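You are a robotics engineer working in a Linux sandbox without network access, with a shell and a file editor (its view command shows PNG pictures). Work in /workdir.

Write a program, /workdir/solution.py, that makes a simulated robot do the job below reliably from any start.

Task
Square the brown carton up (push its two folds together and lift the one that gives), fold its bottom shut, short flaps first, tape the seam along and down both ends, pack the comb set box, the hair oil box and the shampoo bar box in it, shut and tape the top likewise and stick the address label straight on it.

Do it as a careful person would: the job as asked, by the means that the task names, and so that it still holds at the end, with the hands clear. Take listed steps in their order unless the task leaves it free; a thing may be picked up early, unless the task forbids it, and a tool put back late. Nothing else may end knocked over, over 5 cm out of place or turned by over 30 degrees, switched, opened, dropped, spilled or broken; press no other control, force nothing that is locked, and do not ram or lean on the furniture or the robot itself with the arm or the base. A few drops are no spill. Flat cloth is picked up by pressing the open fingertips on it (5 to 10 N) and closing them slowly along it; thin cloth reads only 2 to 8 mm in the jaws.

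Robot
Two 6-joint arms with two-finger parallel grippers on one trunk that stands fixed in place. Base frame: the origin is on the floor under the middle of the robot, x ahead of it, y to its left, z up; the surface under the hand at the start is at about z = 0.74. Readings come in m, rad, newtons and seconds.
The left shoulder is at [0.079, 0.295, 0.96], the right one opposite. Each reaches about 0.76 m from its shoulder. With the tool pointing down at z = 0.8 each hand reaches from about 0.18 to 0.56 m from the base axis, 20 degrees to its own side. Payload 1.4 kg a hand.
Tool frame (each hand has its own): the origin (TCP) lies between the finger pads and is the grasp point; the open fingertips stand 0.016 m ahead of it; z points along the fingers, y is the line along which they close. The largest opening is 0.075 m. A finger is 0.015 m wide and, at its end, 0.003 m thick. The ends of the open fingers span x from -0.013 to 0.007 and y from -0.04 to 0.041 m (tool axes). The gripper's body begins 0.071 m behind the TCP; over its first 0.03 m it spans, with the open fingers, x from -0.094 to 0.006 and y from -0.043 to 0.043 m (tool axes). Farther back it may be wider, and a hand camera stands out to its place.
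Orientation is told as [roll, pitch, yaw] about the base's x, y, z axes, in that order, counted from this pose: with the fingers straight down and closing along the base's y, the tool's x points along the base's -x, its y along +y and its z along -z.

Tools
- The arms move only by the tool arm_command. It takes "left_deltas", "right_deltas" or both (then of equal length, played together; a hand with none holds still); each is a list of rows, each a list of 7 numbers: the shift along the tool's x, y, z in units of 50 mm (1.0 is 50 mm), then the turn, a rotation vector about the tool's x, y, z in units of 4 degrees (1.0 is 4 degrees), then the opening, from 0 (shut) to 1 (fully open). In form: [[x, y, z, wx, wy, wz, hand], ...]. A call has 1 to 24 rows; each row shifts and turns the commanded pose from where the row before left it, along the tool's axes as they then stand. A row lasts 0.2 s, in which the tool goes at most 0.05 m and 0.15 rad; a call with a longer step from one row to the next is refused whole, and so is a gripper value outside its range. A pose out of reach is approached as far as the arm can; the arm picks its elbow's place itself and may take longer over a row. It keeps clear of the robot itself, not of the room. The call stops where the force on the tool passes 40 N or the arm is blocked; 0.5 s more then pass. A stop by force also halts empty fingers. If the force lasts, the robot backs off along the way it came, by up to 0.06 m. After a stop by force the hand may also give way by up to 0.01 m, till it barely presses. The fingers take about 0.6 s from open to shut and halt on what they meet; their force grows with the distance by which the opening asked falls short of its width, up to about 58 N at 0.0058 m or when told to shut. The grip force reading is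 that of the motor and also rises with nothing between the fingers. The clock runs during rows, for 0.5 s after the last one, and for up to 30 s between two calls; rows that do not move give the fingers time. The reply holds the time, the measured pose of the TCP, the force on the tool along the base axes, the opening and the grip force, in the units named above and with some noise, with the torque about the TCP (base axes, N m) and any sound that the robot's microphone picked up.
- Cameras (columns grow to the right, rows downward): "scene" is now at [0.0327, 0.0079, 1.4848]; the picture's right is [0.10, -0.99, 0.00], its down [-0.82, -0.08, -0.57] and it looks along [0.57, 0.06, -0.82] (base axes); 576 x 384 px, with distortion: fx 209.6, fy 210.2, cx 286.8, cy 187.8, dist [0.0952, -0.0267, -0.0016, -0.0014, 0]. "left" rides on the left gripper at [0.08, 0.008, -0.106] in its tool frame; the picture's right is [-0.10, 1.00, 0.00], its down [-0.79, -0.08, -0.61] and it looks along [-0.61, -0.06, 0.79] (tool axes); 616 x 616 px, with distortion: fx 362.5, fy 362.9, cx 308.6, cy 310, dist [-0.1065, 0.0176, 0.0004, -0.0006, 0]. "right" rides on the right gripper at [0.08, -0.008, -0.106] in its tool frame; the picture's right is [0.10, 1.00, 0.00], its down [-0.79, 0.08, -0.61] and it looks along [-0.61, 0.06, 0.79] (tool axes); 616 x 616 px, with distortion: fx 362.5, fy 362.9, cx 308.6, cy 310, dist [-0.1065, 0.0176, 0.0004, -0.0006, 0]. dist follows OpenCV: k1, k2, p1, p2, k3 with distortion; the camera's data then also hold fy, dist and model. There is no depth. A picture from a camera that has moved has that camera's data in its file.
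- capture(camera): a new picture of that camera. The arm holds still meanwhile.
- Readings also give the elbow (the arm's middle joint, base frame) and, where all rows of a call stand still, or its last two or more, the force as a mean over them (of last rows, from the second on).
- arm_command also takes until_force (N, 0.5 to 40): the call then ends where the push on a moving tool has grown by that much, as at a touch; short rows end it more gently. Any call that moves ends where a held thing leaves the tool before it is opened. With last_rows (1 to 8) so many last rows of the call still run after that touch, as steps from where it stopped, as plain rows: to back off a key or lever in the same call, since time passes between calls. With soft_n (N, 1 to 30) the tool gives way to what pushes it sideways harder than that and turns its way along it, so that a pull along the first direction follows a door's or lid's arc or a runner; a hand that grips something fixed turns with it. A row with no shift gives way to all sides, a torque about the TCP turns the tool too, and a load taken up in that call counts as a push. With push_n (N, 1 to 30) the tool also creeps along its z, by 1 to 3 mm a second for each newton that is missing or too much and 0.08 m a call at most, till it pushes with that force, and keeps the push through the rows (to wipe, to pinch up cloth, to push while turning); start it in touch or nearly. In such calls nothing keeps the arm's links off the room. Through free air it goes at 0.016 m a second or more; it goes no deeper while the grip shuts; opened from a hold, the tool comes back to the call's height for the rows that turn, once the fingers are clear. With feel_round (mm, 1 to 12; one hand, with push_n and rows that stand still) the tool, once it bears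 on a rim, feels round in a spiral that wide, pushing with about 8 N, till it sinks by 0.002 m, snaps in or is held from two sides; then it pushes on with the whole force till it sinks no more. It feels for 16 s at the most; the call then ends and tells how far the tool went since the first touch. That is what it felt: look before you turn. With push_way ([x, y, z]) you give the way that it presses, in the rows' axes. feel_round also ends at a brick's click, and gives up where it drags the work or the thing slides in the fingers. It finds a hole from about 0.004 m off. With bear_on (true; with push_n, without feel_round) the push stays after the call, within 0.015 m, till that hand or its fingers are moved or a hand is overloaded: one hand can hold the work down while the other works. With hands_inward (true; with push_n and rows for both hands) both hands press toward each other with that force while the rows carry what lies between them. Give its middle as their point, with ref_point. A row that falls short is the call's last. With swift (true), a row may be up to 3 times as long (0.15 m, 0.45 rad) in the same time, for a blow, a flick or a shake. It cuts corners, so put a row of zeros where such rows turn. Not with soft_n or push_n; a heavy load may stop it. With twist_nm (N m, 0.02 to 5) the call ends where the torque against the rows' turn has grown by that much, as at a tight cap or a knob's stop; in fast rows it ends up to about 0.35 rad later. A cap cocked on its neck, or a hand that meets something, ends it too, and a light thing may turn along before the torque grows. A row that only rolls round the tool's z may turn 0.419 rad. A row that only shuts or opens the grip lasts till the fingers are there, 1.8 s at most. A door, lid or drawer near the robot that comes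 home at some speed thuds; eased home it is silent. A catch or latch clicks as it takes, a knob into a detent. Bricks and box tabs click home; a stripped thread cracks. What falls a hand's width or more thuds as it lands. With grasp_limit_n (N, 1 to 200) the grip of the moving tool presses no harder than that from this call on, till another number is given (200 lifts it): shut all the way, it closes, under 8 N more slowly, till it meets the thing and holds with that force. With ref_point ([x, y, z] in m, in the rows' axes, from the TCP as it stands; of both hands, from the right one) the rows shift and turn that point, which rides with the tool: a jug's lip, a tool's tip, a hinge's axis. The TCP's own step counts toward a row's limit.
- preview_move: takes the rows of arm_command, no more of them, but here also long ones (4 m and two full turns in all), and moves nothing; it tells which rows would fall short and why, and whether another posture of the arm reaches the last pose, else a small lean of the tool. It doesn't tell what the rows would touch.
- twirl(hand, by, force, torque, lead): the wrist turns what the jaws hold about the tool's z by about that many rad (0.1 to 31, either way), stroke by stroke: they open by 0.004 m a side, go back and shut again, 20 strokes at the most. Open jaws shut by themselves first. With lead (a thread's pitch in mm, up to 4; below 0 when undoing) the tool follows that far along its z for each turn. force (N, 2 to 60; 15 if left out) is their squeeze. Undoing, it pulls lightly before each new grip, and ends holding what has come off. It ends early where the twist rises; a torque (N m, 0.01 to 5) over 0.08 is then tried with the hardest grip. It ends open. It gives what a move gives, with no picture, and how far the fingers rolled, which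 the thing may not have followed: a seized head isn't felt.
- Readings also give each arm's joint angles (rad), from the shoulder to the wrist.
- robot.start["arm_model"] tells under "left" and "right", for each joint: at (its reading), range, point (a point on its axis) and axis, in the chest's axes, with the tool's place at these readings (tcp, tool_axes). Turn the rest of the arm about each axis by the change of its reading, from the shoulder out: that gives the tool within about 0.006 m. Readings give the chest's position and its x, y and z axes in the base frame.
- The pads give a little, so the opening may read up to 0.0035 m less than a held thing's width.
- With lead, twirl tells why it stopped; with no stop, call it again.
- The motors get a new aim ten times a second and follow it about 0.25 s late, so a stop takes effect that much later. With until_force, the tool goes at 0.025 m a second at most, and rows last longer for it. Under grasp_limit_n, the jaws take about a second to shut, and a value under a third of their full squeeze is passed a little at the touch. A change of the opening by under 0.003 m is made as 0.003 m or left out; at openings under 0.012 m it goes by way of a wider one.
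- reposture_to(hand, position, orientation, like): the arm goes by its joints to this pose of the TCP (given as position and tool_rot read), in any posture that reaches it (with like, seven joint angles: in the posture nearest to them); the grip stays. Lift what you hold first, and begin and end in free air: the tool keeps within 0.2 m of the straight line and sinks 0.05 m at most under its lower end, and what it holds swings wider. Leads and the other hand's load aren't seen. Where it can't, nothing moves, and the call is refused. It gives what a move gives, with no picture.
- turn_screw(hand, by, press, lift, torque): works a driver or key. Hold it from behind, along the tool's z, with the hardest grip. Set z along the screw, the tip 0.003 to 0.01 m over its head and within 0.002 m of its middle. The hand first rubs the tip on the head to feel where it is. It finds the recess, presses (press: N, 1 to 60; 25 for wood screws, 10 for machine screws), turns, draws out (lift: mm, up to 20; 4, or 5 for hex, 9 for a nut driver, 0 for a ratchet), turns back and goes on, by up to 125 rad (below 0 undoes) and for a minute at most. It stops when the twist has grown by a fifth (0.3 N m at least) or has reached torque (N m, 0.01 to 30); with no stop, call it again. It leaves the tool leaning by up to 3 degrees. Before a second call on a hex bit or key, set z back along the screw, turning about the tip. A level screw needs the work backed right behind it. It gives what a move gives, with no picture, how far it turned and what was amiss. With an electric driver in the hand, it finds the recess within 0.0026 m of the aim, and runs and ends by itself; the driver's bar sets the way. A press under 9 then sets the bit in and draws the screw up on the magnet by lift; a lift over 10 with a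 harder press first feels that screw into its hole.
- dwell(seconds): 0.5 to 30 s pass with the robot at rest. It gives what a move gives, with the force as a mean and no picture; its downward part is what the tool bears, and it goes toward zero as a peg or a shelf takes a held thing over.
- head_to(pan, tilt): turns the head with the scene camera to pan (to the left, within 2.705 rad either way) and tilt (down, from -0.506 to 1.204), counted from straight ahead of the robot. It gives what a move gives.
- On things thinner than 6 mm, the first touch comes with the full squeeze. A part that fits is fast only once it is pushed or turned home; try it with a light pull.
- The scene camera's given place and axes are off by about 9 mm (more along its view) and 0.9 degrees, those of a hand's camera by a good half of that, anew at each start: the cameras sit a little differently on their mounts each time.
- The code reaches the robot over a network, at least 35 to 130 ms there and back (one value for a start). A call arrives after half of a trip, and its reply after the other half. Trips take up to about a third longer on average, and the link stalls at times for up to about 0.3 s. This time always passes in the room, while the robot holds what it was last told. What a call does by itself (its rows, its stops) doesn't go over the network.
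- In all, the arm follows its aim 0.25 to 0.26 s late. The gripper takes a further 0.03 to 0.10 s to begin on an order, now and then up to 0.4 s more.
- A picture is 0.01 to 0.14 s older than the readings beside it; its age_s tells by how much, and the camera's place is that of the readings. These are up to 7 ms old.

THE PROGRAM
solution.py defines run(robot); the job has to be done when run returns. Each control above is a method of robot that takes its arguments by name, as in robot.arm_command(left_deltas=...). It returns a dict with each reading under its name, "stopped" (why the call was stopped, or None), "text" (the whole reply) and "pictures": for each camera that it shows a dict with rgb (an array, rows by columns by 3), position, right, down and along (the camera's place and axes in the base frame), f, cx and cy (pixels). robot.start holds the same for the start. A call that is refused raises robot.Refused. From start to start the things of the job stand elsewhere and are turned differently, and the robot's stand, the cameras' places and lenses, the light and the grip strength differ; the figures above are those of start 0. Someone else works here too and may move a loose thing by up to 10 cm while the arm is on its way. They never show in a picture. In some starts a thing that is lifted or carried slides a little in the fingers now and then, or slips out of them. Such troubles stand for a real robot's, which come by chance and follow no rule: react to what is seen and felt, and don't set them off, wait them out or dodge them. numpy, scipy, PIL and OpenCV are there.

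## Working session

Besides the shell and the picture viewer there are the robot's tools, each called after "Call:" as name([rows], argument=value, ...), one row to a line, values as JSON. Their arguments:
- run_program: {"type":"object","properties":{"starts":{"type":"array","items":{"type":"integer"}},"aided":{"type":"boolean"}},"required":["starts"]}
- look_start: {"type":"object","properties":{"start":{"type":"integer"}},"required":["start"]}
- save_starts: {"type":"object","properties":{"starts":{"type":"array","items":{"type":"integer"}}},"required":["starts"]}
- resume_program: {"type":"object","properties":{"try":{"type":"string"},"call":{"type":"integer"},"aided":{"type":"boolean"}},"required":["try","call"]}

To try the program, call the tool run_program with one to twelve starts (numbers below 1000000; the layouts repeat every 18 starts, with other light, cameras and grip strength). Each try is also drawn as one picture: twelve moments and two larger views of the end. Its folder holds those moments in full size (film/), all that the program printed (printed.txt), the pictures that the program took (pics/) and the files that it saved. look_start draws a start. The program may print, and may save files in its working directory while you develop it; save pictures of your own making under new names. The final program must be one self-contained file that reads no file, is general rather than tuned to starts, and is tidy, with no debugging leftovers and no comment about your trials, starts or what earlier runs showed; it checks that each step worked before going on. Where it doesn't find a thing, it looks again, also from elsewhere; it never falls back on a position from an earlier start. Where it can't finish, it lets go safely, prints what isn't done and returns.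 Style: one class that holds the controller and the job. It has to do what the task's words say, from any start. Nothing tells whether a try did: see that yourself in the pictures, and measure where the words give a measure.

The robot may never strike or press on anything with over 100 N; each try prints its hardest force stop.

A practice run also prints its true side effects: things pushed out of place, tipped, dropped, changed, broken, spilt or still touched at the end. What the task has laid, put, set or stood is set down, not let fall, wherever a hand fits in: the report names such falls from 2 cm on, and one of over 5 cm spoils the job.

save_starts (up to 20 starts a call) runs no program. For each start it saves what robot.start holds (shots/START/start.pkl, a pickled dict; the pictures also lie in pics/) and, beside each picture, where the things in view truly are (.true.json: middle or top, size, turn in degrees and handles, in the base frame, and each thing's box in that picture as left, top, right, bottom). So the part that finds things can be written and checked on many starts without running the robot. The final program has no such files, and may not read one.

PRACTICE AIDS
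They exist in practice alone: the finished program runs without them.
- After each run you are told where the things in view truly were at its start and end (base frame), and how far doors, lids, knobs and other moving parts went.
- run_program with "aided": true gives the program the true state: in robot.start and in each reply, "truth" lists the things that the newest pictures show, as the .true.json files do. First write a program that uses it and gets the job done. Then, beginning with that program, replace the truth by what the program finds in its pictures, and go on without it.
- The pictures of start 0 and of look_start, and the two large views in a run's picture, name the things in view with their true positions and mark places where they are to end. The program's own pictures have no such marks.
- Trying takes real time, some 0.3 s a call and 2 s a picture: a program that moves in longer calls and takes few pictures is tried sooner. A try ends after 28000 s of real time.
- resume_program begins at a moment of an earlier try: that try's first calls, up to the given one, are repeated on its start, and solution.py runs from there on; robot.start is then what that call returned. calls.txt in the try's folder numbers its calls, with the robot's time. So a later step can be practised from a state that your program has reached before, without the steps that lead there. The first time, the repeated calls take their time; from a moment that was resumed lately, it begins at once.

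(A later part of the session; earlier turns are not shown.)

```bash
cd /workdir && cat src/25_things.py src/30_survey.py src/35_look.py
```

```text
    # ------------------------------------------------------------------ things

    # A thing's state is its position, its roll, pitch and yaw; the carton's goes on with the angle of its corners
    # and those of its four upper flaps. The carton's frame lies on the table, under the middle of what it rests on.

    @staticmethod
    def frame_of(state):
        return pose(state[:3], rot(Z, state[5]) @ rot(Y, state[4]) @ rot(X, state[3]))

    def place(self, name):
        return self.frame_of(self.things[name])

    def put(self, name, frame):
        """Note a thing's new place."""
        angles = Rotation.from_matrix(frame[:3, :3]).as_euler("xyz", degrees=True)
        self.things[name] = np.r_[frame[:3, 3], angles, self.things[name][6:]]

    def bend(self, **angles):
        """Note new angles of the carton's corners and flaps."""
        self.things["carton"] = self.things["carton"].copy()
        for name, angle in angles.items():
            self.things["carton"][ANGLES[name]] = angle

    def angle(self, name):
        return self.things["carton"][ANGLES[name]]

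    def rim(self, frame=None):
        """The frame in the middle of the standing carton's upper rim."""
        frame = self.place("carton") if frame is None else frame
        return frame @ pose((HEIGHT + (0.0025 if self.stance == "upright" else FLAP + 0.001)) * Z)

    def carton_parts(self, corner, flaps):
        across = WIDTH * (rot(Z, corner) @ -Y)
        corners = [sx * across / 2 + sy * LENGTH / 2 * Y for sx, sy in ((-1, -1), (-1, 1), (1, 1), (1, -1), (-1, -1))]
        middle = {"lying": pose((0, across[1] / 2, BOARD + across[0] / 2), rot(Y, -90)),
                  "upside down": pose((HEIGHT / 2 + 0.0015 + FLAP) * Z), "upright": pose((HEIGHT / 2 + 0.003) * Z)}[self.stance]
        parts = []
        for i, (a, b) in enumerate(zip(corners, corners[1:])):
            span, along = np.linalg.norm(b - a), unit(b - a)
            inward = np.cross(along, Z)
            wall = middle @ pose((a + b - inward * BOARD) / 2, np.column_stack([inward, along, Z]))
            hinge = HEIGHT / 2 + (0.0015, -0.0025)[i % 2]
            parts.append((wall, (0.003, span + BOARD, 2 * hinge)))
            parts.append((wall @ pose(hinge * Z, rot(Y, flaps[i])) @ pose(FLAP / 2 * Z), (0.003, span - BOARD, FLAP)))
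            if self.stance != "upright":
                parts.append((wall @ pose(-(hinge + FLAP / 2) * Z), (0.003, span - BOARD, FLAP)))
        return parts

    def parts(self, name, state=None, whole=False):
        """The boxes of a thing that have its colour; with `whole`, the others too."""
        state = self.things[name] if state is None else state
        if name == "carton":
            parts = self.carton_parts(state[6], state[7:])
        elif name == "gun":
            parts = [(pose(ROLL, rot(Z, a)), (.104, .0207, .052)) for a in np.arange(8) * 22.5]
            parts += [(pose(HANDLE), (.128, .018, .031))] + [(pose((.12, -.04, .027)), (.07, .05, .054))] * whole
        elif name == "label":
            parts = [(pose(), LABEL)]
        else:
            parts = [(pose(), BOXES[name])]
        frame = self.frame_of(state)
        return [(frame @ local, size) for local, size in parts]

    def obstacles(self, *left_out):
        """The boxes of everything known that no hand holds, by name."""
        return {n: [self.fixtures[n]] if n in self.fixtures else self.parts(n, whole=True)
                for n in [*self.fixtures, *self.things] if n not in (*left_out, *self.held.values())}

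    def surroundings(self, *left_out):
        return solids(sum(self.obstacles(*left_out).values(), []))

    # ------------------------------------------------------------------ seeing

    @staticmethod
    def chroma(rgb):
        light = np.log(np.maximum(rgb.astype(np.float32), 0) + 4)
        return light[..., ::2] - light[..., 1:2]

    def balance(self, views):
        """Find each camera's cast, from where greys, the table and the carton lie among its colours."""
        casts = np.stack(np.meshgrid(np.arange(-12, 25), np.arange(-36, -3), indexing="ij"), -1).reshape(-1, 2)
        for camera in CAMERAS:
            rgb = np.vstack([cv2.blur(v["rgb"], (3, 3))[::3, ::3].reshape(-1, 3) for v in views if v["camera"] == camera])
            counts = np.histogram2d(*self.chroma(rgb[rgb[:, 1] > 45]).T, 200, [(-1.005, 0.995)] * 2)[0]
            density = np.log(cv2.GaussianBlur(counts, (0, 0), 1.5) + 1)
            spots = [casts + 100 + np.round(np.array(COLOURS[c][0]) * 100).astype(int) for c in ("grey", "table", "brown")]
            self.table_colour[camera] = casts[np.argmax(sum(density[tuple(s.T)] for s in spots))] / 100

    def share(self, view, rgb, colours):
        """How much nearer (0 to 1) pixel values are to these colours than to any other."""
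        if colours == ("white",):
            if "white" not in view:
                sample = view["rgb"][::4, ::4]
                table = sample[self.share(view, sample, ("table",)) > 0.7, 1]
                view["white"] = 1.12 * np.percentile(table, 70) if len(table) > 50 else 130
            return np.minimum(self.share(view, rgb, ("grey",)), np.clip(0.5 + 1.5 * (rgb[..., 1] / view["white"] - 1), 0, 1))
        chroma = self.chroma(rgb) - self.table_colour[view["camera"]].astype(np.float32)
        if colours == ("brown",):
            # The carton's dark inside, lit by its own walls, is more strongly coloured.
            chroma *= np.clip(rgb[..., 1:2] / np.float32(42), 0.6, 1)
        nearest = [np.inf, np.inf]
        for colour, samples in COLOURS.items():
            for u, v in samples:
                distance = np.hypot(chroma[..., 0] - u, chroma[..., 1] - v)
                nearest[colour in colours] = np.minimum(nearest[colour in colours], distance)
        return nearest[0] / (nearest[0] + nearest[1])

    def clear_of_robot(self, view):
        """Mask of the pixels that the robot does not hide."""
        if "clear" not in view:
            rim = np.vstack([np.linspace(a, b, 20) for a, b in itertools.combinations(CORNERS[1::2], 2)])
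            groups = [rim * TRUNK[1] + TRUNK[0]]
            for h, (q, width) in view["arms"].items():
                centres, radii = self.balls(h, self.true_pose(h, q), width, loaded=False)
                shells = centres[:, None] + (radii[:, None, None] + 0.002) * np.vstack([CORNERS * 1.3, np.eye(3), -np.eye(3)])
                members = [range(8), range(8, 16), range(16, 20), [18, 20, 21], [19, 22, 23, 24, 25],
                           range(25, 31), range(30, 34)]
                if view["camera"] == h:
                    del members[3]
                groups += [shells[list(m)].reshape(-1, 3) for m in members]
            view["clear"] = view["valid"].copy()
            for points in groups:
                ahead = points[apply(inverse(view["frame"]), points)[:, 2] > 0.02]
                if len(ahead) > 2:
                    cv2.fillConvexPoly(view["clear"], cv2.convexHull(self.project(view, ahead).astype(np.int32)), 0)
        return view["clear"]

    def sample(self, view, pixels):
        """Values at a grid of pixels, and which of them show something besides the robot."""
        pixels = np.clip(pixels, -9, 2000).astype(np.float32)
        rgb = cv2.remap(view["rgb"].astype(np.float32), pixels, None, cv2.INTER_LINEAR)
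        return rgb, cv2.remap(self.clear_of_robot(view), pixels, None, cv2.INTER_NEAREST) > 0

    @staticmethod
    def grid(xs, ys, height):
        return np.stack(np.meshgrid(np.arange(*xs, CELL), np.arange(*ys, CELL), height, indexing="ij"), -1)[:, :, 0]

    def top_view(self, views, colours, height):
        """A map of one height: from +1 where all views show these colours to -1 where none does."""
        grid = self.grid(*MAP, height)
        hits, seen = np.zeros((2,) + grid.shape[:2], np.float32)
        for view in views:
            rgb, clear = self.sample(view, self.project(view, grid))
            hits[clear] += self.share(view, rgb[clear], colours) > 0.5
            seen += clear
        return (2 * hits - seen) / (seen + 0.2)

    def best_match(self, evidence, template, turns):
        """Score, x, y and yaw at which a square template fits a map best."""
        best, middle = (-np.inf,), (len(template) - 1) / 2
        for yaw in turns:
            turn = cv2.getRotationMatrix2D((middle, middle), float(yaw), 1)
            score = cv2.filter2D(evidence, -1, cv2.warpAffine(template.astype(np.float32), turn, template.shape),
                                 borderType=cv2.BORDER_CONSTANT)
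            i, j = np.unravel_index(score.argmax(), score.shape)
            best = max(best, (score[i, j] / np.abs(template).sum(), MAP[0][0] + i * CELL, MAP[1][0] + j * CELL, yaw))
        return best

    def search(self, name, views, turns):
        """Move a thing's state to where its footprint best covers its colour, at any of these yaws."""
        state = self.things[name] * np.r_[0, 0, 1, 1, 1, 0, np.ones(len(self.things[name]) - 6)]
        frames, sizes = solids(self.parts(name, state))
        top = np.max(frames[:, 2, 3] + np.sum(np.abs(frames[:, 2, :3]) * sizes, 1) / 2)
        reach = (np.max(np.linalg.norm(frames[:, :2, 3], axis=1) + np.linalg.norm(sizes, axis=1) / 2) // CELL + 5) * CELL
        cells = self.grid((-reach, reach + CELL / 2), (-reach, reach + CELL / 2), 2.0)
        lines = unit((0.002, 0.002, -1)) * np.ones((cells[..., 0].size, 1))
        inside = binary_fill_holes(np.isfinite(first_hit(cells.reshape(-1, 3), lines, frames, sizes + 0.002)).reshape(cells.shape[:2]))
        template = 1.7 * inside - 0.7 * binary_dilation(inside, iterations=4)
        evidence = self.top_view(views, self.colours[name], top - 0.002)
        taken = distances(self.grid(*MAP, top).reshape(-1, 3), *self.surroundings(name, "table")).min(1, initial=1) < 0.004
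        evidence[taken.reshape(evidence.shape)] = -0.3
        state[[0, 1, 5]] = self.best_match(evidence, template, turns)[1:]
        self.things[name] = state

    def outline(self, view, name, radius, colours):
        """Seek a thing's outline within so many pixels of where it is expected.

        Returns how many points of it are in sight and, for those found, their part, place, normal and pixel.
        """
        frames, sizes = solids(self.parts(name))
        part, local, along = edge_points(sizes, 0.014 if name == "carton" else 0.008)
        origin, axes = view["frame"][:3, 3], view["frame"][:3, :3]
        points = placed(frames[part], local)
        pixels = self.project(view, points)
        tangent = self.project(view, placed(frames[part], local + 0.004 * along)) - pixels
        normals = tangent[:, ::-1] * (1, -1) / (np.linalg.norm(tangent, axis=1, keepdims=True) + 1e-9)
        covered = [np.isfinite(first_hit(origin, self.sight_lines(view, pixels + s * normals) @ axes.T, frames, sizes)) for s in (-0.3, 0.3)]
        normals[covered[1]] *= -1
        keep = np.flatnonzero((covered[0] != covered[1]) & (np.linalg.norm(tangent, axis=1) > 0.4)
                              & np.all((pixels > 0) & (pixels < view["rgb"].shape[1::-1]), axis=1))
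        hidden = first_hit(origin, self.sight_lines(view, pixels[keep]) @ axes.T, *self.surroundings(name))
        keep = keep[hidden > np.linalg.norm(points[keep] - origin, axis=1) - 0.012]
        if len(keep) == 0:
            return 0, keep, local[keep], normals[keep], pixels[keep]
        offsets = np.arange(-radius - 4, radius + 4.1, 0.5)
        rgb, clear = self.sample(view, pixels[keep, None] + offsets[:, None] * normals[keep, None])
        total = np.cumsum(np.clip(2 * self.share(view, cv2.blur(rgb, (2, 1)), colours) - 0.5, 0, 1), axis=1)
        drop = (2 * total[:, 8:-8] - total[:, :-16] - total[:, 16:]) / 8
        best = np.argmax(drop - 0.25 * (offsets[8:-8] / radius) ** 2, axis=1)
        rows = np.arange(len(keep))
        slope = np.sum((rgb[:, 2:] - rgb[:, :-2]) ** 2, axis=2)
        near = best[:, None] + 7 + np.arange(-3, 4)
        weights = slope[rows[:, None], near] ** 2 + 1e-9
        offset = np.sum(offsets[near + 1] * weights, axis=1) / weights.sum(1)
        in_sight = clear[:, 2 * radius:2 * radius + 17].all(1)
        found = clear[rows[:, None], best[:, None] + np.arange(17)].all(1) & (drop[rows, best] > 0.4)
        keep = keep[found]
        return in_sight.sum(), part[keep], local[keep], normals[keep], pixels[keep] + offset[found, None] * normals[keep]

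    def fit(self, spreads, views, radii=(12, 8, 4, 3), cameras=False):
        """Fit things to their outlines; `spreads` tells for each how far each number of its state may be off.

        With `cameras`, the robot's errors are fitted too. Returns for each thing the part of its outline that was
        found where it now belongs, and how many points that are.
        """
        prior = {n: self.things[n] for n in spreads}
        free = {n: np.flatnonzero(spreads[n]) for n in spreads}
        cuts = np.cumsum([len(f) for f in free.values()])
        x = np.r_[np.zeros(cuts[-1]), np.concatenate([self.errors[c] for c in CAMERAS]) / ERROR_SPREAD if cameras else []]

        def states(x):
            changed = {n: prior[n].copy() for n in spreads}
            for n, change in zip(spreads, np.split(x, cuts)):
                changed[n][free[n]] += change * np.array(spreads[n])[free[n]]
            return changed

        def misses(x):
            frames = {n: solids(self.parts(n, state))[0] for n, state in states(x).items()}
            errors = self.split_errors(x[cuts[-1]:]) if cameras else None
            eyes = [self.camera_frame(v, errors) if cameras else v["frame"] for v in views]
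            return np.concatenate([np.sum((self.project(views[i], placed(frames[n][part], local), eyes[i]) - pixels) * normals, 1)
                                   for i, n, _, part, local, normals, pixels in sights])

        def residuals(x):
            return np.r_[misses(x) * trust / 2, x[:cuts[-1]], self.error_prior(x[cuts[-1]:]) if cameras else []]

        for radius in radii:
            sights = [(i, n, *self.outline(v, n, radius, self.colours[n])) for i, v in enumerate(views) for n in spreads]
            for scale in (radius / 2, radius / 5):
                trust = 1 / np.sqrt(1 + (misses(x) / scale) ** 2) ** 1.5
                x = x + newton_step(residuals, x)
            self.things.update(states(x))
            if cameras:
                self.adopt_errors(x[cuts[-1]:], views)
        agree = np.abs(misses(x)) < 2
        owner = np.repeat([s[1] for s in sights], [len(s[3]) for s in sights])
        return {n: (agree[owner == n].sum() / (1 + sum(s[2] for s in sights if s[1] == n)), agree[owner == n].sum()) for n in spreads}

    # ------------------------------------------------------------------ the room

    def survey(self):
        """Look at the table from all sides, calibrate the robot on those views and find everything."""
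        views = []
        for angles in (REST,) + SURVEY + (REST,):
            self.move(**{h: [(f, FULL_OPENING) for f in self.by_joints(h, self.motor_angles(h, self.aim[h]), np.radians(angles))]
                         for h in HANDS}, speed=1.25)
            views += self.looks(*(CAMERAS if angles in (REST, SURVEY[1], SURVEY[4], SURVEY[8]) else HANDS))
        self.take_in(views)

    def take_in(self, views):
        self.balance(views)
        self.calibrate(views)
        self.things["carton"] = np.r_[0, 0, TABLE, 0, 0, 0, 2, np.zeros(4)]
        self.search("carton", views, range(-88, 90, 4))
        for name, height in [("gun", 0), ("label", 0.075)] + [(n, size[2] / 2) for n, size in BOXES.items()]:
            self.things[name] = np.array([0, 0, TABLE + height, 0, 0, 0])
            self.search(name, views, self.things["carton"][5] + np.arange(-90, 270 if name == "gun" else 90, 5))
        spreads = {n: np.r_[ON_TABLE, np.zeros(len(state) - 6)] for n, state in self.things.items()}
        self.fit(spreads, views, (8, 4))
        self.note_feeder()
        self.seen = self.fit(spreads, views, (6, 4, 3), cameras=True)
        self.note_feeder()
        self.map_room(views)

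    def note_feeder(self):
        self.fixtures["feeder"] = self.place("label") @ pose(FEEDER[0]), FEEDER[1]

    def map_room(self, views):
        """Find the table's corner by the side wall, and the things that have to be left alone."""
        cells, heading = self.grid(*MAP, TABLE), self.things["carton"][5]
        frames, sizes = self.surroundings()
        taken = distances(cells.reshape(-1, 3), frames, sizes + (0, 0, 0.15)).min(1).reshape(cells.shape[:2]) < 0.015
        table = np.where(taken, 1, self.top_view(views, ("table",), TABLE)).astype(np.float32)
        table[(cells[..., 0] < 0.17) & (np.abs(cells[..., 1]) < 0.44)] = -0.5
        near, bins, best = np.linalg.norm(cells[..., :2], axis=2) < 0.8, np.arange(-1, 1, CELL), (-np.inf,)
        for yaw in np.arange(-25, 26) + np.round(heading):
            local = cells[near] @ rot(Z, yaw)
            sums = np.histogram2d(-local[:, 0], local[:, 1], bins, weights=table[near] - 0.1)[0].cumsum(0).cumsum(1)
            i, j = np.unravel_index(sums.argmax(), sums.shape)
            best = max(best, (sums[i, j], yaw, -bins[i + 1], bins[j + 1]))
        self.table_corner = on_table(0, 0, best[1]) @ pose((*best[2:], 0))
        self.fixtures["table"] = self.table_corner @ pose((1, -1, -0.1)), (2.02, 2, 0.2)
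        self.fixtures["wall"] = self.table_corner @ pose((0, 0.1, 0)), (4, 0.2, 2)

        width, length, lean = LEAFLET
        x, y, _ = np.moveaxis(self.grid(*[(-0.26, 0.261)] * 2, 0), 2, 0)
        sheet = (x > 0) & (x < 0.07) & (np.abs(y) < width / 2)
        template = 2.0 * sheet - ((x > -0.04) & (x < 0.07) & (np.abs(y) < width / 2 + 0.03))
        taken |= np.any(apply(inverse(self.table_corner), cells)[..., :2] * (1, -1) < (0.15, 0), axis=2)
        evidence = np.where(taken, 0, self.top_view(views, ("white",), TABLE) - table + 0.5).astype(np.float32) / 2
        self.leaflet = score, *foot = self.best_match(evidence, template, best[1] + np.arange(-30, 31, 2))
        if score > 0.2:
            self.fixtures["leaflet"] = on_table(*foot) @ pose(rotation=rot(Y, lean)) @ pose((0.04, 0, length / 2)), (0.09, width + 0.02, length)

        cloth = (self.top_view(views, ("yellow",), TABLE + 0.015) > 0).astype(np.uint8)
        for contour in cv2.findContours(cloth, cv2.RETR_EXTERNAL, cv2.CHAIN_APPROX_NONE)[0]:
            if cv2.contourArea(contour) * CELL ** 2 > 0.004:
                centre, size, yaw = cv2.minAreaRect(cells[contour[:, 0, 1], contour[:, 0, 0], :2].astype(np.float32))
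                self.fixtures[f"cloth {len(self.fixtures)}"] = on_table(*centre, yaw), (*size, 0.07)

    # ------------------------------------------------------------------ keeping track of things

    def lookout(self, hand, target, post=0):
        """A pose high beside the work from which a hand's camera sees a point."""
        wrist = np.array(LOOKOUTS[post]) * (1, SIDE[hand], 1)
        rotation = tool_axes(target - wrist + 0.07 * Z, -Z - 0.5 * X) @ rot(Y, 18)
        q = self.motor_angles(hand, pose(wrist + rotation @ (0.044, 0, 0.1663), rotation))
        return self.true_pose(hand, np.clip(q, JOINT_LOW + 0.12, JOINT_HIGH - 0.12))

    def withdraw(self, target, post=0):
        """Take the free hands away to where they look at a point."""
        for h in sorted(HANDS, key=lambda h: -self.aim[h][2, 3]):
            if not self.held[h]:
                self.travel(h, self.lookout(h, target, post), FULL_OPENING)
                if h in self.astray:
                    self.regain_command(h)

    def centre(self, name):
        return solids(self.parts(name))[0][:, :3, 3].mean(0)

    def spreads(self, name):
        """How far each number of a thing's state may be off."""
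        if name in self.held.values():
            return np.array([0.006] * 3 + [4.0] * 3)
        if name != "carton":
            return ON_TABLE
        flat = self.stance == "lying"
        return np.r_[ON_TABLE, 8 if flat else 2, [0 if flat else 12] * 4]

    def rough_fit(self, name, views):
        """Shift, turn and bend a thing till it best covers its colour in the views."""
        evidence = [(2.0 * (self.share(v, v["rgb"][::2, ::2], self.colours[name]) > 0.5) - 1) * self.clear_of_robot(v)[::2, ::2]
                    for v in views]
        start, spreads = self.things[name], self.spreads(name)
        free = np.flatnonzero(spreads)
        flap = free >= ANGLES["near"]

        def state(x):
            return start + spreads * (x @ np.eye(len(start))[free])

        def cost(x, _):
            frames, sizes = solids(self.parts(name, state(x)))
            corners = np.array([apply(f, CORNERS * s) for f, s in zip(frames, sizes)])
            covered = 0
            for view, colour in zip(views, evidence):
                mask = np.zeros(colour.shape, np.uint8)
                for pixels in self.project(view, corners):
                    cv2.fillConvexPoly(mask, cv2.convexHull(np.clip(pixels * 8, -8e4, 8e4).astype(np.int32)), 1, shift=4)
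                covered += colour[mask > 0].sum()
            return np.abs(x) @ np.where(flap, 10, 3) - covered

        low, high = (np.where(flap, (limit - start[free]) / spreads[free], span) for limit, span in ((-30, -5), (110, 5)))
        self.things[name] = state(minimise(cost, np.zeros(len(free)), low, high, finest=0.015)[0])

    def locate(self, name, views):
        """Correct a thing's state from views; returns the part of its outline that was found."""
        self.rough_fit(name, views)
        agreement, count = self.fit({name: self.spreads(name)}, views, (6, 4, 3))[name]
        return agreement * min(1, count / 25)

    def observe(self, name):
        """Look at a thing and correct its state; if it is not where it was expected, search the table for it."""
        expected, views = self.things[name], []
        for post in range(len(LOOKOUTS)):
            self.things[name] = expected
            self.withdraw(self.centre(name), post)
            if self.rehearsing:
                return
            views += self.looks(*CAMERAS)
            found = [(self.locate(name, views), self.things[name])]
            for turns in (np.arange(-32, 33, 4), np.arange(36, 325 if name == "gun" else 145, 4)):
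                if found[-1][0] < 0.65:
                    self.things[name] = expected
                    self.search(name, views, expected[5] + turns)
                    found.append((self.locate(name, views) - 0.03, self.things[name]))
            agreement, self.things[name] = max(found, key=lambda f: f[0])
            if agreement > 0.55 - 0.05 * post:
                return
        self.things[name] = expected
        raise Failed(f"the {name} is not to be found")

    def glance(self, name):
        """With the hands about to touch a thing, make sure that it still stands where it was seen."""
        if self.rehearsing:
            return
        views, before = self.looks(*CAMERAS), self.things[name]
        in_sight = sum(self.outline(v, name, 4, self.colours[name])[0] for v in views)
        agreement = self.locate(name, views)
        change = np.abs(self.things[name] - before)
        if in_sight > 25 and (agreement < 0.2 or np.hypot(*change[:2]) > 0.012 or change[5] > 8):
            raise Failed(f"the {name} has been moved")
        if name == "carton" or agreement < 0.45:
            self.things[name] = before
```

```bash
cd /workdir && cat src/38_plan.py src/40_square.py src/45_flaps.py
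```

```text
    # ------------------------------------------------------------------ rehearsal

    def strain(self, what, margin, comfort):
        """Count a margin that is less than comfortable: 1 where nothing is left of it."""
        self.strains[what] = max(self.strains.get(what, 0), max(0, 1 - margin / comfort) ** 2)
        if sum(self.strains.values()) > self.tolerated:
            raise Failed("the step is too strained")

    def judge(self, rows):
        """Go through rows in thought, minding the joints' limits and the gaps around the arms."""
        for h, listed in rows.items():
            self.strain((h, "reach"), self.reach(h, [frame for _, _, frame in listed]), 0.1)
        passed = {h: [] for h in rows}
        for row in zip(*rows.values()):
            for h, (self.opening[h], self.push[h], self.aim[h]) in zip(rows, row):
                if self.push[h].any():
                    q = self.pushing(h, self.motor_angles(h, self.aim[h]))
                    self.strain((h, "reach"), min(np.min(q - JOINT_LOW), np.min(JOINT_HIGH - q)) + 0.05, 0.1)
            arms = {h: self.balls(h, self.aim[h], self.opening[h]) for h in HANDS}
            self.strain("arms", self.gap_between(*arms.values()) - self.leeway + 0.005, 0.015)
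            for h in rows:
                self.strain((h, "body"), self.body_gap(h, self.aim[h], arms[h]), 0.012)
                passed[h].append(np.column_stack(arms[h]))
        for name, boxes in self.obstacles().items():
            for h in rows:
                balls = np.array(passed[h])
                if name in self.touched:
                    balls = balls[:, -12:]
                elif name == "table":
                    balls = balls[:, np.r_[2:8, 10:22, -12:0]]
                balls = balls.reshape(-1, 4)
                self.strain((h, name), np.min(distances(balls[:, :3], *solids(boxes)) - balls[:, 3:]), 0.008)

    def sweep(self, name, *places):
        """Note that a thing passes through these places; in a rehearsal, mind what it would meet there."""
        if not self.rehearsing:
            return
        frames, sizes = solids(self.parts(name, whole=True))
        part, local, _ = edge_points(sizes, 0.03)
        local = apply(inverse(self.place(name)), placed(frames[part], local))
        points = np.vstack([apply(place, local) for place in places])
        for other, boxes in {**self.obstacles(name, "table"), "trunk": [(pose(TRUNK[0]), TRUNK[1])]}.items():
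            gap = distances(points, *solids(boxes)).min()
            self.strain((name, other), min(gap, 6 * gap), 0.015)

    def stand(self, name, place):
        """Note that a thing comes to stand at a place; in a rehearsal, mind that it has room there."""
        self.put(name, place)
        self.sweep(name, place)
        if self.rehearsing:
            self.strain((name, "table"), apply(inverse(self.table_corner), place[:3, 3])[0] - 0.07, 0.03)

    def rehearse(self, step, values, tolerated=np.inf):
        """How much a step would strain; the rehearsal is given up past what is tolerated."""
        before = {n: getattr(self, n) for n in CHANGING}
        self.__dict__.update({n: copy.copy(value) for n, value in before.items()})
        self.rehearsing, self.strains, self.tolerated = True, {}, tolerated
        with contextlib.suppress(Failed):
            step(**values)
        self.__dict__.update(before, rehearsing=False)
        return sum(self.strains.values())

    def plan(self, step, **settings):
        """The least strain of a step and the values for it; each setting is given as (preferred, lowest, highest)."""
        preferred, low, high = np.array(list(settings.values()), float).reshape(-1, 3).T

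        def cost(x, best):
            fee = np.sum(((x - preferred) / (high - low)) ** 2)
            return fee + (self.rehearse(step, dict(zip(settings, x)), best - fee) if fee < best else 0)

        values = dict(zip(settings, minimise(cost, preferred, low, high, enough=0.05)[0])) if settings else {}
        return self.rehearse(step, values), values

    def do(self, step, **settings):
        """Do a step with the values that strain least."""
        strain, values = self.plan(step, **settings)
        self.check(strain < MOST_STRAIN, "there is no room for it")
        step(**values)

    @staticmethod
    def around(x, y, yaw, span=1.0):
        """Settings for a place on the table."""
        return {name: (value, value - span * reach, value + span * reach)
                for name, value, reach in (("x", x, 0.15), ("y", y, 0.15), ("yaw", yaw, 45))}

    def station(self, step, start, **settings):
        """The least strain of a step and the carton's best place for it, sought from a place (x, y, yaw)."""
        def there(x, y, yaw, **values):
            self.sweep("carton", *[blend(self.place("carton"), on_table(x, y, yaw), t) for t in (0.5, 0.75)])
            self.stand("carton", on_table(x, y, yaw))
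            step(**values)

        strain, values = self.plan(there, **self.around(*start), **settings)
        return strain, (values["x"], values["y"], values["yaw"])

    def make_room(self, step, start, **settings):
        """Slide the carton to a better place if it stands badly for a step."""
        strain = self.plan(step, **settings)[0]
        least, place = self.station(step, start, **settings) if strain > 1 else (strain, None)
        for _ in range(3):
            if strain < max(1, least + 0.7) or np.all(np.abs(self.things["carton"][[0, 1, 5]] - place) < (0.006, 0.008, 3)):
                return
            self.slide(*place)
            self.observe("carton")
            strain = self.plan(step, **settings)[0]

    def work(self, step, start, **settings):
        self.make_room(step, start, **settings)
        self.do(step, **settings)

    # ------------------------------------------------------------------ moving the carton

    def slide(self, *place):
        if self.stance == "lying" and self.angle("corner") < 20:
            self.do(self.slide_flat, **self.around(*place, 0.04), along=(0, -0.09, 0.09), tilt=(14, 10, 30), lean=(10, -20, 35))
        else:
            self.do(self.slide_standing, **self.around(*place, 0.04), left=(0, -40, 60), right=(45, -40, 60))

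    def slide_flat(self, x, y, yaw, along, tilt, lean):
        """Push the flat carton's two folds together and, so held, slide it to another place."""
        start, goal = self.place("carton"), on_table(x, y, yaw)
        places = [blend(start, goal, t) for t in (0.25, 0.5, 0.75, 1)]

        def fold(side, frame, gap=0.0, height=0.0025, force=0.0):
            point = (along, side * (LENGTH / 2 + 0.003 + gap) - WIDTH * (side < 0), height)
            return touch(frame, point, rot(X, -side * tilt) @ down(0, lean), -side * force * Y, finger=side)

        self.touched = ("carton",)
        self.sweep("carton", *places)
        for h in HANDS:
            self.travel(h, fold(SIDE[h], start, 0.008, 0.07)[0], FULL_OPENING)
        self.glance("carton")
        self.both(lambda s: fold(s, start, 0.008, 0.02))
        self.settle(*HANDS)
        self.both(lambda s: [fold(s, start, 0.007), fold(s, start), fold(s, start, force=5)], 0.3)
        self.stand("carton", goal)
        self.both(lambda s: [fold(s, place, 0, 0.014, 6) for place in [start] + places] + [fold(s, goal, 0, 0.006, 6)], 0.4)
        self.both(lambda s: [fold(s, goal, 0, 0.006), fold(s, goal, 0.007, 0.007), fold(s, goal, 0.008, 0.06)], 0.6)

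    @staticmethod
    def end_wall(side, frame, x, z, gap, force, lean, lift=0.0):
        """Waypoint with closed fingertips at one of the carton's end walls."""
        rotation = rot(Y, -lean) @ (rot(X, -45) @ down(-12) if side > 0 else rot(X, 34) @ down(-26))
        return touch(frame, (x, side * (LENGTH / 2 + 0.0035 + gap), z), rotation, (0, -side * force, lift))

    def clamp(self, wall):
        """Close in on the carton from both ends; wall(side, gap, force) gives the waypoints."""
        self.touched = ("carton",)
        for h in HANDS:
            self.travel(h, wall(SIDE[h], 0.035, 0)[0], 0.0)
        self.glance("carton")
        self.both(lambda s: wall(s, 0.015, 0))
        self.settle(*HANDS)
        self.both(lambda s: wall(s, 0.002, 0), 0.3)
        self.both(lambda s: wall(s, 0.002, CLAMP), 0.5)

    def slide_standing(self, x, y, yaw, left, right):
        """Hold the carton between two fingertips and slide it to another place."""
        start, goal, height = self.place("carton"), on_table(x, y, yaw), self.rim()[2, 3] - TABLE - 0.03
        places = [blend(start, goal, t) for t in (0.25, 0.5, 0.75, 1)]

        def wall(side, gap, force, frame=start, up=0.0):
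            return self.end_wall(side, frame, 0, height + up, gap, force, left if side > 0 else right)

        self.sweep("carton", *places)
        self.clamp(wall)
        self.stand("carton", goal)
        self.both(lambda s: [wall(s, 0.002, CLAMP, place, 0.003) for place in places]
                  + [wall(s, 0.002, CLAMP, goal), wall(s, 0.002, 0, goal)], 0.5)
        self.both(lambda s: wall(s, 0.035, 0, goal))

    # ------------------------------------------------------------------ squaring up

    def pin(self, x, y, z, pitch, swing, force=0.0):
        """Waypoint with closed fingertips at the lying carton's near end."""
        return touch(self.place("carton"), (x, y, z), tool_axes(rot(Y, pitch) @ rot(Z, -swing) @ X, Y), -force * Z)

    def pin_lip(self, lip):
        """Press on the strip by which the lower layer stands out. Its height is felt against the table's."""
        def press(x):
            self.move(left=lip(x, 0.005, 8), speed=0.25)
            return apply(self.tool("left"), TIP)[2] - TABLE

        table = press(-0.144)
        for x, rise in ((-0.131, 0.0075), (-0.128, 0.009), (-0.125, 0.006), (-0.122, 0.0105)):
            height = 0.01 if self.rehearsing else table + rise
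            self.move(left=[shifted(self.aim["left"], 0.008 * Z), (lip(x - 0.013, height)[0], 0 * Z)], speed=0.5)
            self.settle("left", tolerance=0.0008)
            self.move(left=lip(x, height), speed=0.25)
            if 0.0012 < press(x) - table < 0.0052 or self.rehearsing:
                return
        raise Failed("the lower layer is not under the finger")

    def lift_fold(self, along, tilt, lean, pitch, swing):
        """Pin the lower layer, push the right fold towards the left one and lift it."""
        def lip(x, z, force=0.0):
            return self.pin(x, -0.02, z, pitch, swing, force)

        def fold(angle, radius=0.157, up=0.0):
            point = (along, -LENGTH / 2, up) + rot(X, -angle) @ (-radius * Y)
            return touch(self.place("carton"), point, rot(X, tilt) @ down(0, lean), finger=-1)

        self.touched = ("carton",)
        self.travel("left", lip(-0.147, 0.04)[0], 0.0)
        self.travel("right", fold(0, 0.18, 0.07)[0], FULL_OPENING)
        self.glance("carton")
        self.move(lip(-0.144, 0.012), fold(0, 0.18, 0.02))
        self.settle(*HANDS)
        self.pin_lip(lip)
        self.move(right=[fold(0, 0.179, 0.004), fold(0, 0.164, 0.004)], speed=0.25)
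        self.move(right=[fold(a) for a in (5, 12, 25, 45, 60, 75, 90, 100)], speed=0.4)
        self.bend(corner=100)
        self.sweep("carton", self.place("carton"))
        self.wait(5)
        self.bend(corner=42)
        self.move(right=[fold(85), fold(65), fold(45), fold(35, 0.17), fold(35, 0.2, 0.04)], speed=0.7)
        self.move(left=[lip(-0.14, 0.018), lip(-0.147, 0.04)])

    def overfold(self, to, along, tilt, lean, pitch, swing):
        """Pin the carton inside and hold its walls well past square, so that they spring back to square."""
        start, deep = self.angle("corner"), -0.11 - 0.0012 * (pitch - 48)

        def inside(x, z, force=0.0):
            return self.pin(x, 0.03 if start > 40 else -0.02, z, pitch, swing, force)

        def wall(angle, off=0.005):
            point = (along, -LENGTH / 2, 0) + rot(X, -angle) @ (0, -0.145, -off)
            return touch(self.place("carton"), point, rot(X, tilt) @ down(0, lean))

        self.touched = ("carton",)
        self.travel("left", inside(-0.147, 0.035)[0], 0.0)
        self.travel("right", shifted(wall(start)[0], self.place("carton")[:3, :3] @ (0, -0.045, 0.01)), 0.0)
        self.glance("carton")
        self.move(left=inside(deep, 0.016), speed=0.6)
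        self.move(left=inside(deep, 0.006, 9), speed=0.4)
        self.move(right=[wall(a) for a in np.linspace(start, to, 7)], speed=0.5)
        self.bend(corner=to)
        self.sweep("carton", self.place("carton"))
        self.wait(15)
        self.bend(corner=SPRING * to)
        self.move(right=[wall(a) for a in np.linspace(to, SPRING * to - 18, 5)], speed=0.5)
        self.move(left=[inside(deep - 0.01, 0.02), inside(-0.15, 0.04)])

    # ------------------------------------------------------------------ turning the carton

    def stand_up(self, x, y, yaw, swing):
        """Take the lying carton by its uppermost bottom flap and stand it on its top flaps."""
        start, goal = self.place("carton") @ pose(0.135 * X), on_table(x, y, yaw) @ pose(-0.0865 * X)
        stages = [(start, 16, 0), (blend(start, goal, 0.2), 25, 0.02), (goal, 50, 0.02), (goal, 70, 0.015)]

        def flap(foot, turn, slope, back=0.0, up=0.0):
            hinge = foot @ pose(rot(Y, turn) @ (-0.185, 0, 0.1715) + up * Z, rot(Y, slope))
            return hinge @ pose(-(0.062 + back) * X, rot(Y, -90) @ down(90) @ rot(Y, -swing))

        self.touched = ("carton",)
        self.sweep("carton", *[foot @ pose(up * Z, rot(Y, turn)) @ pose(-0.135 * X) for foot, turn, up in stages])
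        self.travel("right", flap(start, 0, 16, 0.05), FULL_OPENING)
        self.glance("carton")
        self.settle("right")
        self.move(right=flap(start, 0, 16), speed=0.5)
        self.settle("right")
        self.grip("right", 0.0, 30)
        self.stance = "upside down"
        self.stand("carton", on_table(x, y, yaw))
        self.move(right=[flap(foot, turn, turn, up=up) for foot, turn, up in stages], speed=0.6)
        self.move(right=[(flap(goal, 70, 70), -2 * Z), flap(goal, 80, 72), flap(goal, 90, 74), 0 * Z], speed=0.4)
        self.grip("right", 0.05)
        self.move(right=[flap(goal, 90, 68, 0.015), flap(goal, 90, 55, 0.02, 0.05), flap(goal, 90, 50, 0.02, 0.08)])

    def turn_over(self, x, y, yaw):
        """Hold the carton between two fingertips, near its closed end, and roll it away onto that end."""
        start, goal, height = self.place("carton"), on_table(x, y, yaw), self.rim()[2, 3] - TABLE
        held = np.array([-0.066, 0, 0.164])
        stages = [(10, .05, 0), (20, .01, 0), (32, -.03, 0), (42, -.03, 1), (52, -.03, 1), (62, -.03, 1), (72, -.03, 0),
                  (81, -.03, 0), (90, -.03, 0), (90.1, .01, 0), (91, .01, 1.5), (100, .01, 1.5), (110, .01, 1.5),
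                  (120, .01, 1.5), (130, .01, 1.5), (140, 0, 0), (150, -.02, 0), (165, -.05, 0), (180, -.0865, 0)]

        def rolled(turn, pivot):
            return pose(pivot * X, rot(Y, turn)) @ pose((-0.0865, 0, -height * (turn > 90)))

        def wall(side, gap, force, frame=start, point=held, turn=0, press=0):
            lean = 0 if side > 0 else np.interp(turn, (90, 180), (50, 15))
            return self.end_wall(side, frame, point[0], point[2], gap, force, lean, -press)

        turning, end = [blend(start, goal, t) for t in (0.25, 0.5, 0.75, 1)], apply(rolled(180, -0.0865), held)
        self.sweep("carton", *turning, *[goal @ rolled(turn, pivot) for turn, pivot, _ in stages[::2]])
        self.clamp(wall)
        self.stance = "upright"
        self.bend(near=0, left=0, far=0, right=0)
        self.stand("carton", goal)
        self.both(lambda s: [wall(s, 0.002, CLAMP, place, held + 0.004 * Z) for place in turning], 0.5)
        self.both(lambda s: [wall(s, 0.002, CLAMP, goal, apply(rolled(turn, pivot), held), turn, press)
                             for turn, pivot, press in stages] + [wall(s, 0.002, 0, goal, end, 180)], 0.5)
        self.both(lambda s: wall(s, 0.03, 0, goal, end + 0.01 * Z, 180))

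    # ------------------------------------------------------------------ folding the flaps

    def hinge(self, name, angle):
        """Frame on a flap's crease: z runs along the flap as it stands at an angle, x towards its inner side."""
        frame, size = self.parts("carton")[(ANGLES[name] - ANGLES["near"]) * (2 if self.stance == "upright" else 3)]
        return frame @ pose(size[2] / 2 * Z, rot(Y, angle))

    def on_flap(self, name, angle, rotation, force, along, radius, off):
        """Waypoint with closed fingertips on the outside of a flap; the rotation is in the carton's axes."""
        hinge = self.hinge(name, angle)
        return tip_at(apply(hinge, (-off, along, radius)), self.place("carton")[:3, :3] @ rotation), force * hinge[:3, 0]

    def bend_flap(self, name, to, along, tilt):
        """Pinch a flap and bend it in, bearing down so that the carton stays put. A new crease is stiff."""
        hand, side, start = "right" if name in HANDS else "left", 1 if name in ("near", "right") else -1, self.angle(name)

        def pinch(angle, back=0.0):
            return self.hinge(name, angle) @ pose((0, side * along, 0.063), rot(X, -side * tilt) @ down(-90 * side)) @ pose(-back * Z)

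        self.touched = ("carton",)
        self.travel(hand, pinch(start, 0.05), 0.05)
        self.glance("carton")
        self.settle(hand)
        self.move(**{hand: pinch(start)}, speed=0.6)
        self.settle(hand)
        self.move(**{hand: 0.015})
        self.grip(hand, 0.0, 30)
        self.check(0.001 < self.width(hand) < 0.007, f"the {name} flap is not between the fingers")
        angles = np.linspace(start, to, 7)
        self.follow(hand, [[-5 * Z]] + [[pinch(a) for a in angles[i:i + 2]] for i in (1, 3, 5)], 0.025, f"the {name} flap jams", 0.6)
        self.wait(5 if to > 60 else 1)
        self.bend(**{name: 0.56 * to})
        self.move(**{hand: [pinch(0.75 * to), (pinch(0.57 * to), 0 * Z)]})
        self.grip(hand, 0.03)
        self.move(**{hand: pinch(0.57 * to, 0.06)})

    def shut_near(self, tilt):
        """Push both short flaps deep into the carton, so that they spring back to level, and bend the near flap in.

        Where packed things stop the right short flap, the right hand holds it down till the near flap lies on it.
        """
        packed = self.stance == "upright"
        deepest = {1: 156, -1: 118 if packed else 156}

        def flap(side, angle, force=0.0, x=0.0, radius=0.065, off=0.005):
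            rotation = rot(Y, -np.interp(angle, (0, 90), (22, 12))) @ down(-90 * side, np.interp(angle, (90, 156), (35, 16)))
            return self.on_flap(HANDS[side < 0], angle, rotation, force, side * x, radius, off)

        def leave(side):
            return [flap(side, a) for a in (135, 120, 105, 90, 70, 50)] + [flap(side, 10, 0, 0, 0.1, 0.03)]

        self.touched = ("carton",)
        for h in HANDS:
            self.travel(h, flap(SIDE[h], 10, 0, 0, 0.1, 0.03)[0], 0.0)
        self.glance("carton")
        self.both(lambda s: flap(s, 10, off=0.01))
        self.settle(*HANDS)
        self.both(lambda s: [flap(s, min(a, deepest[s]), min(a / 30, 4)) for a in np.linspace(30, 156, 10)], 0.6)
        self.wait(8)
        self.bend(left=96, right=92 if packed else 96)
        self.move(leave(1), [flap(-1, 105, 2), flap(-1, 98, 2, 0.03)] if packed else leave(-1))
        self.bend_flap("near", 80, 0.106, tilt)
        if packed:
            self.move(right=[(shifted(self.aim["right"], 0.01 * Z), 0 * Z), shifted(self.aim["right"], (0, -0.02, 0.1))], speed=0.6)

    def shut_far(self, tilt, lean):
        """Bend the far flap in while the right hand presses the near one flat, out of the other hand's way."""
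        start = self.angle("near")

        def press(angle, force=0.0, off=0.0):
            return self.on_flap("near", angle, rot(Y, -lean) @ down(90, lean), force, -0.07, 0.055, 0.003 + off)

        self.touched = ("carton",)
        self.travel("right", shifted(press(start, off=0.015)[0], 0.04 * Z), 0.0)
        self.glance("carton")
        self.move(right=press(start, off=0.012))
        self.move(right=[press(a, f) for a, f in zip(np.linspace(start, 90, 5), (0, 2, 4, 5, 6))], speed=0.5)
        self.bend(near=90)
        self.bend_flap("far", 80, 0.106, tilt)
        self.bend(near=50)
        self.move(right=[press(90), press(70), press(48), press(48, off=0.02), shifted(press(48, off=0.02)[0], 0.04 * Z)], speed=0.6)
```

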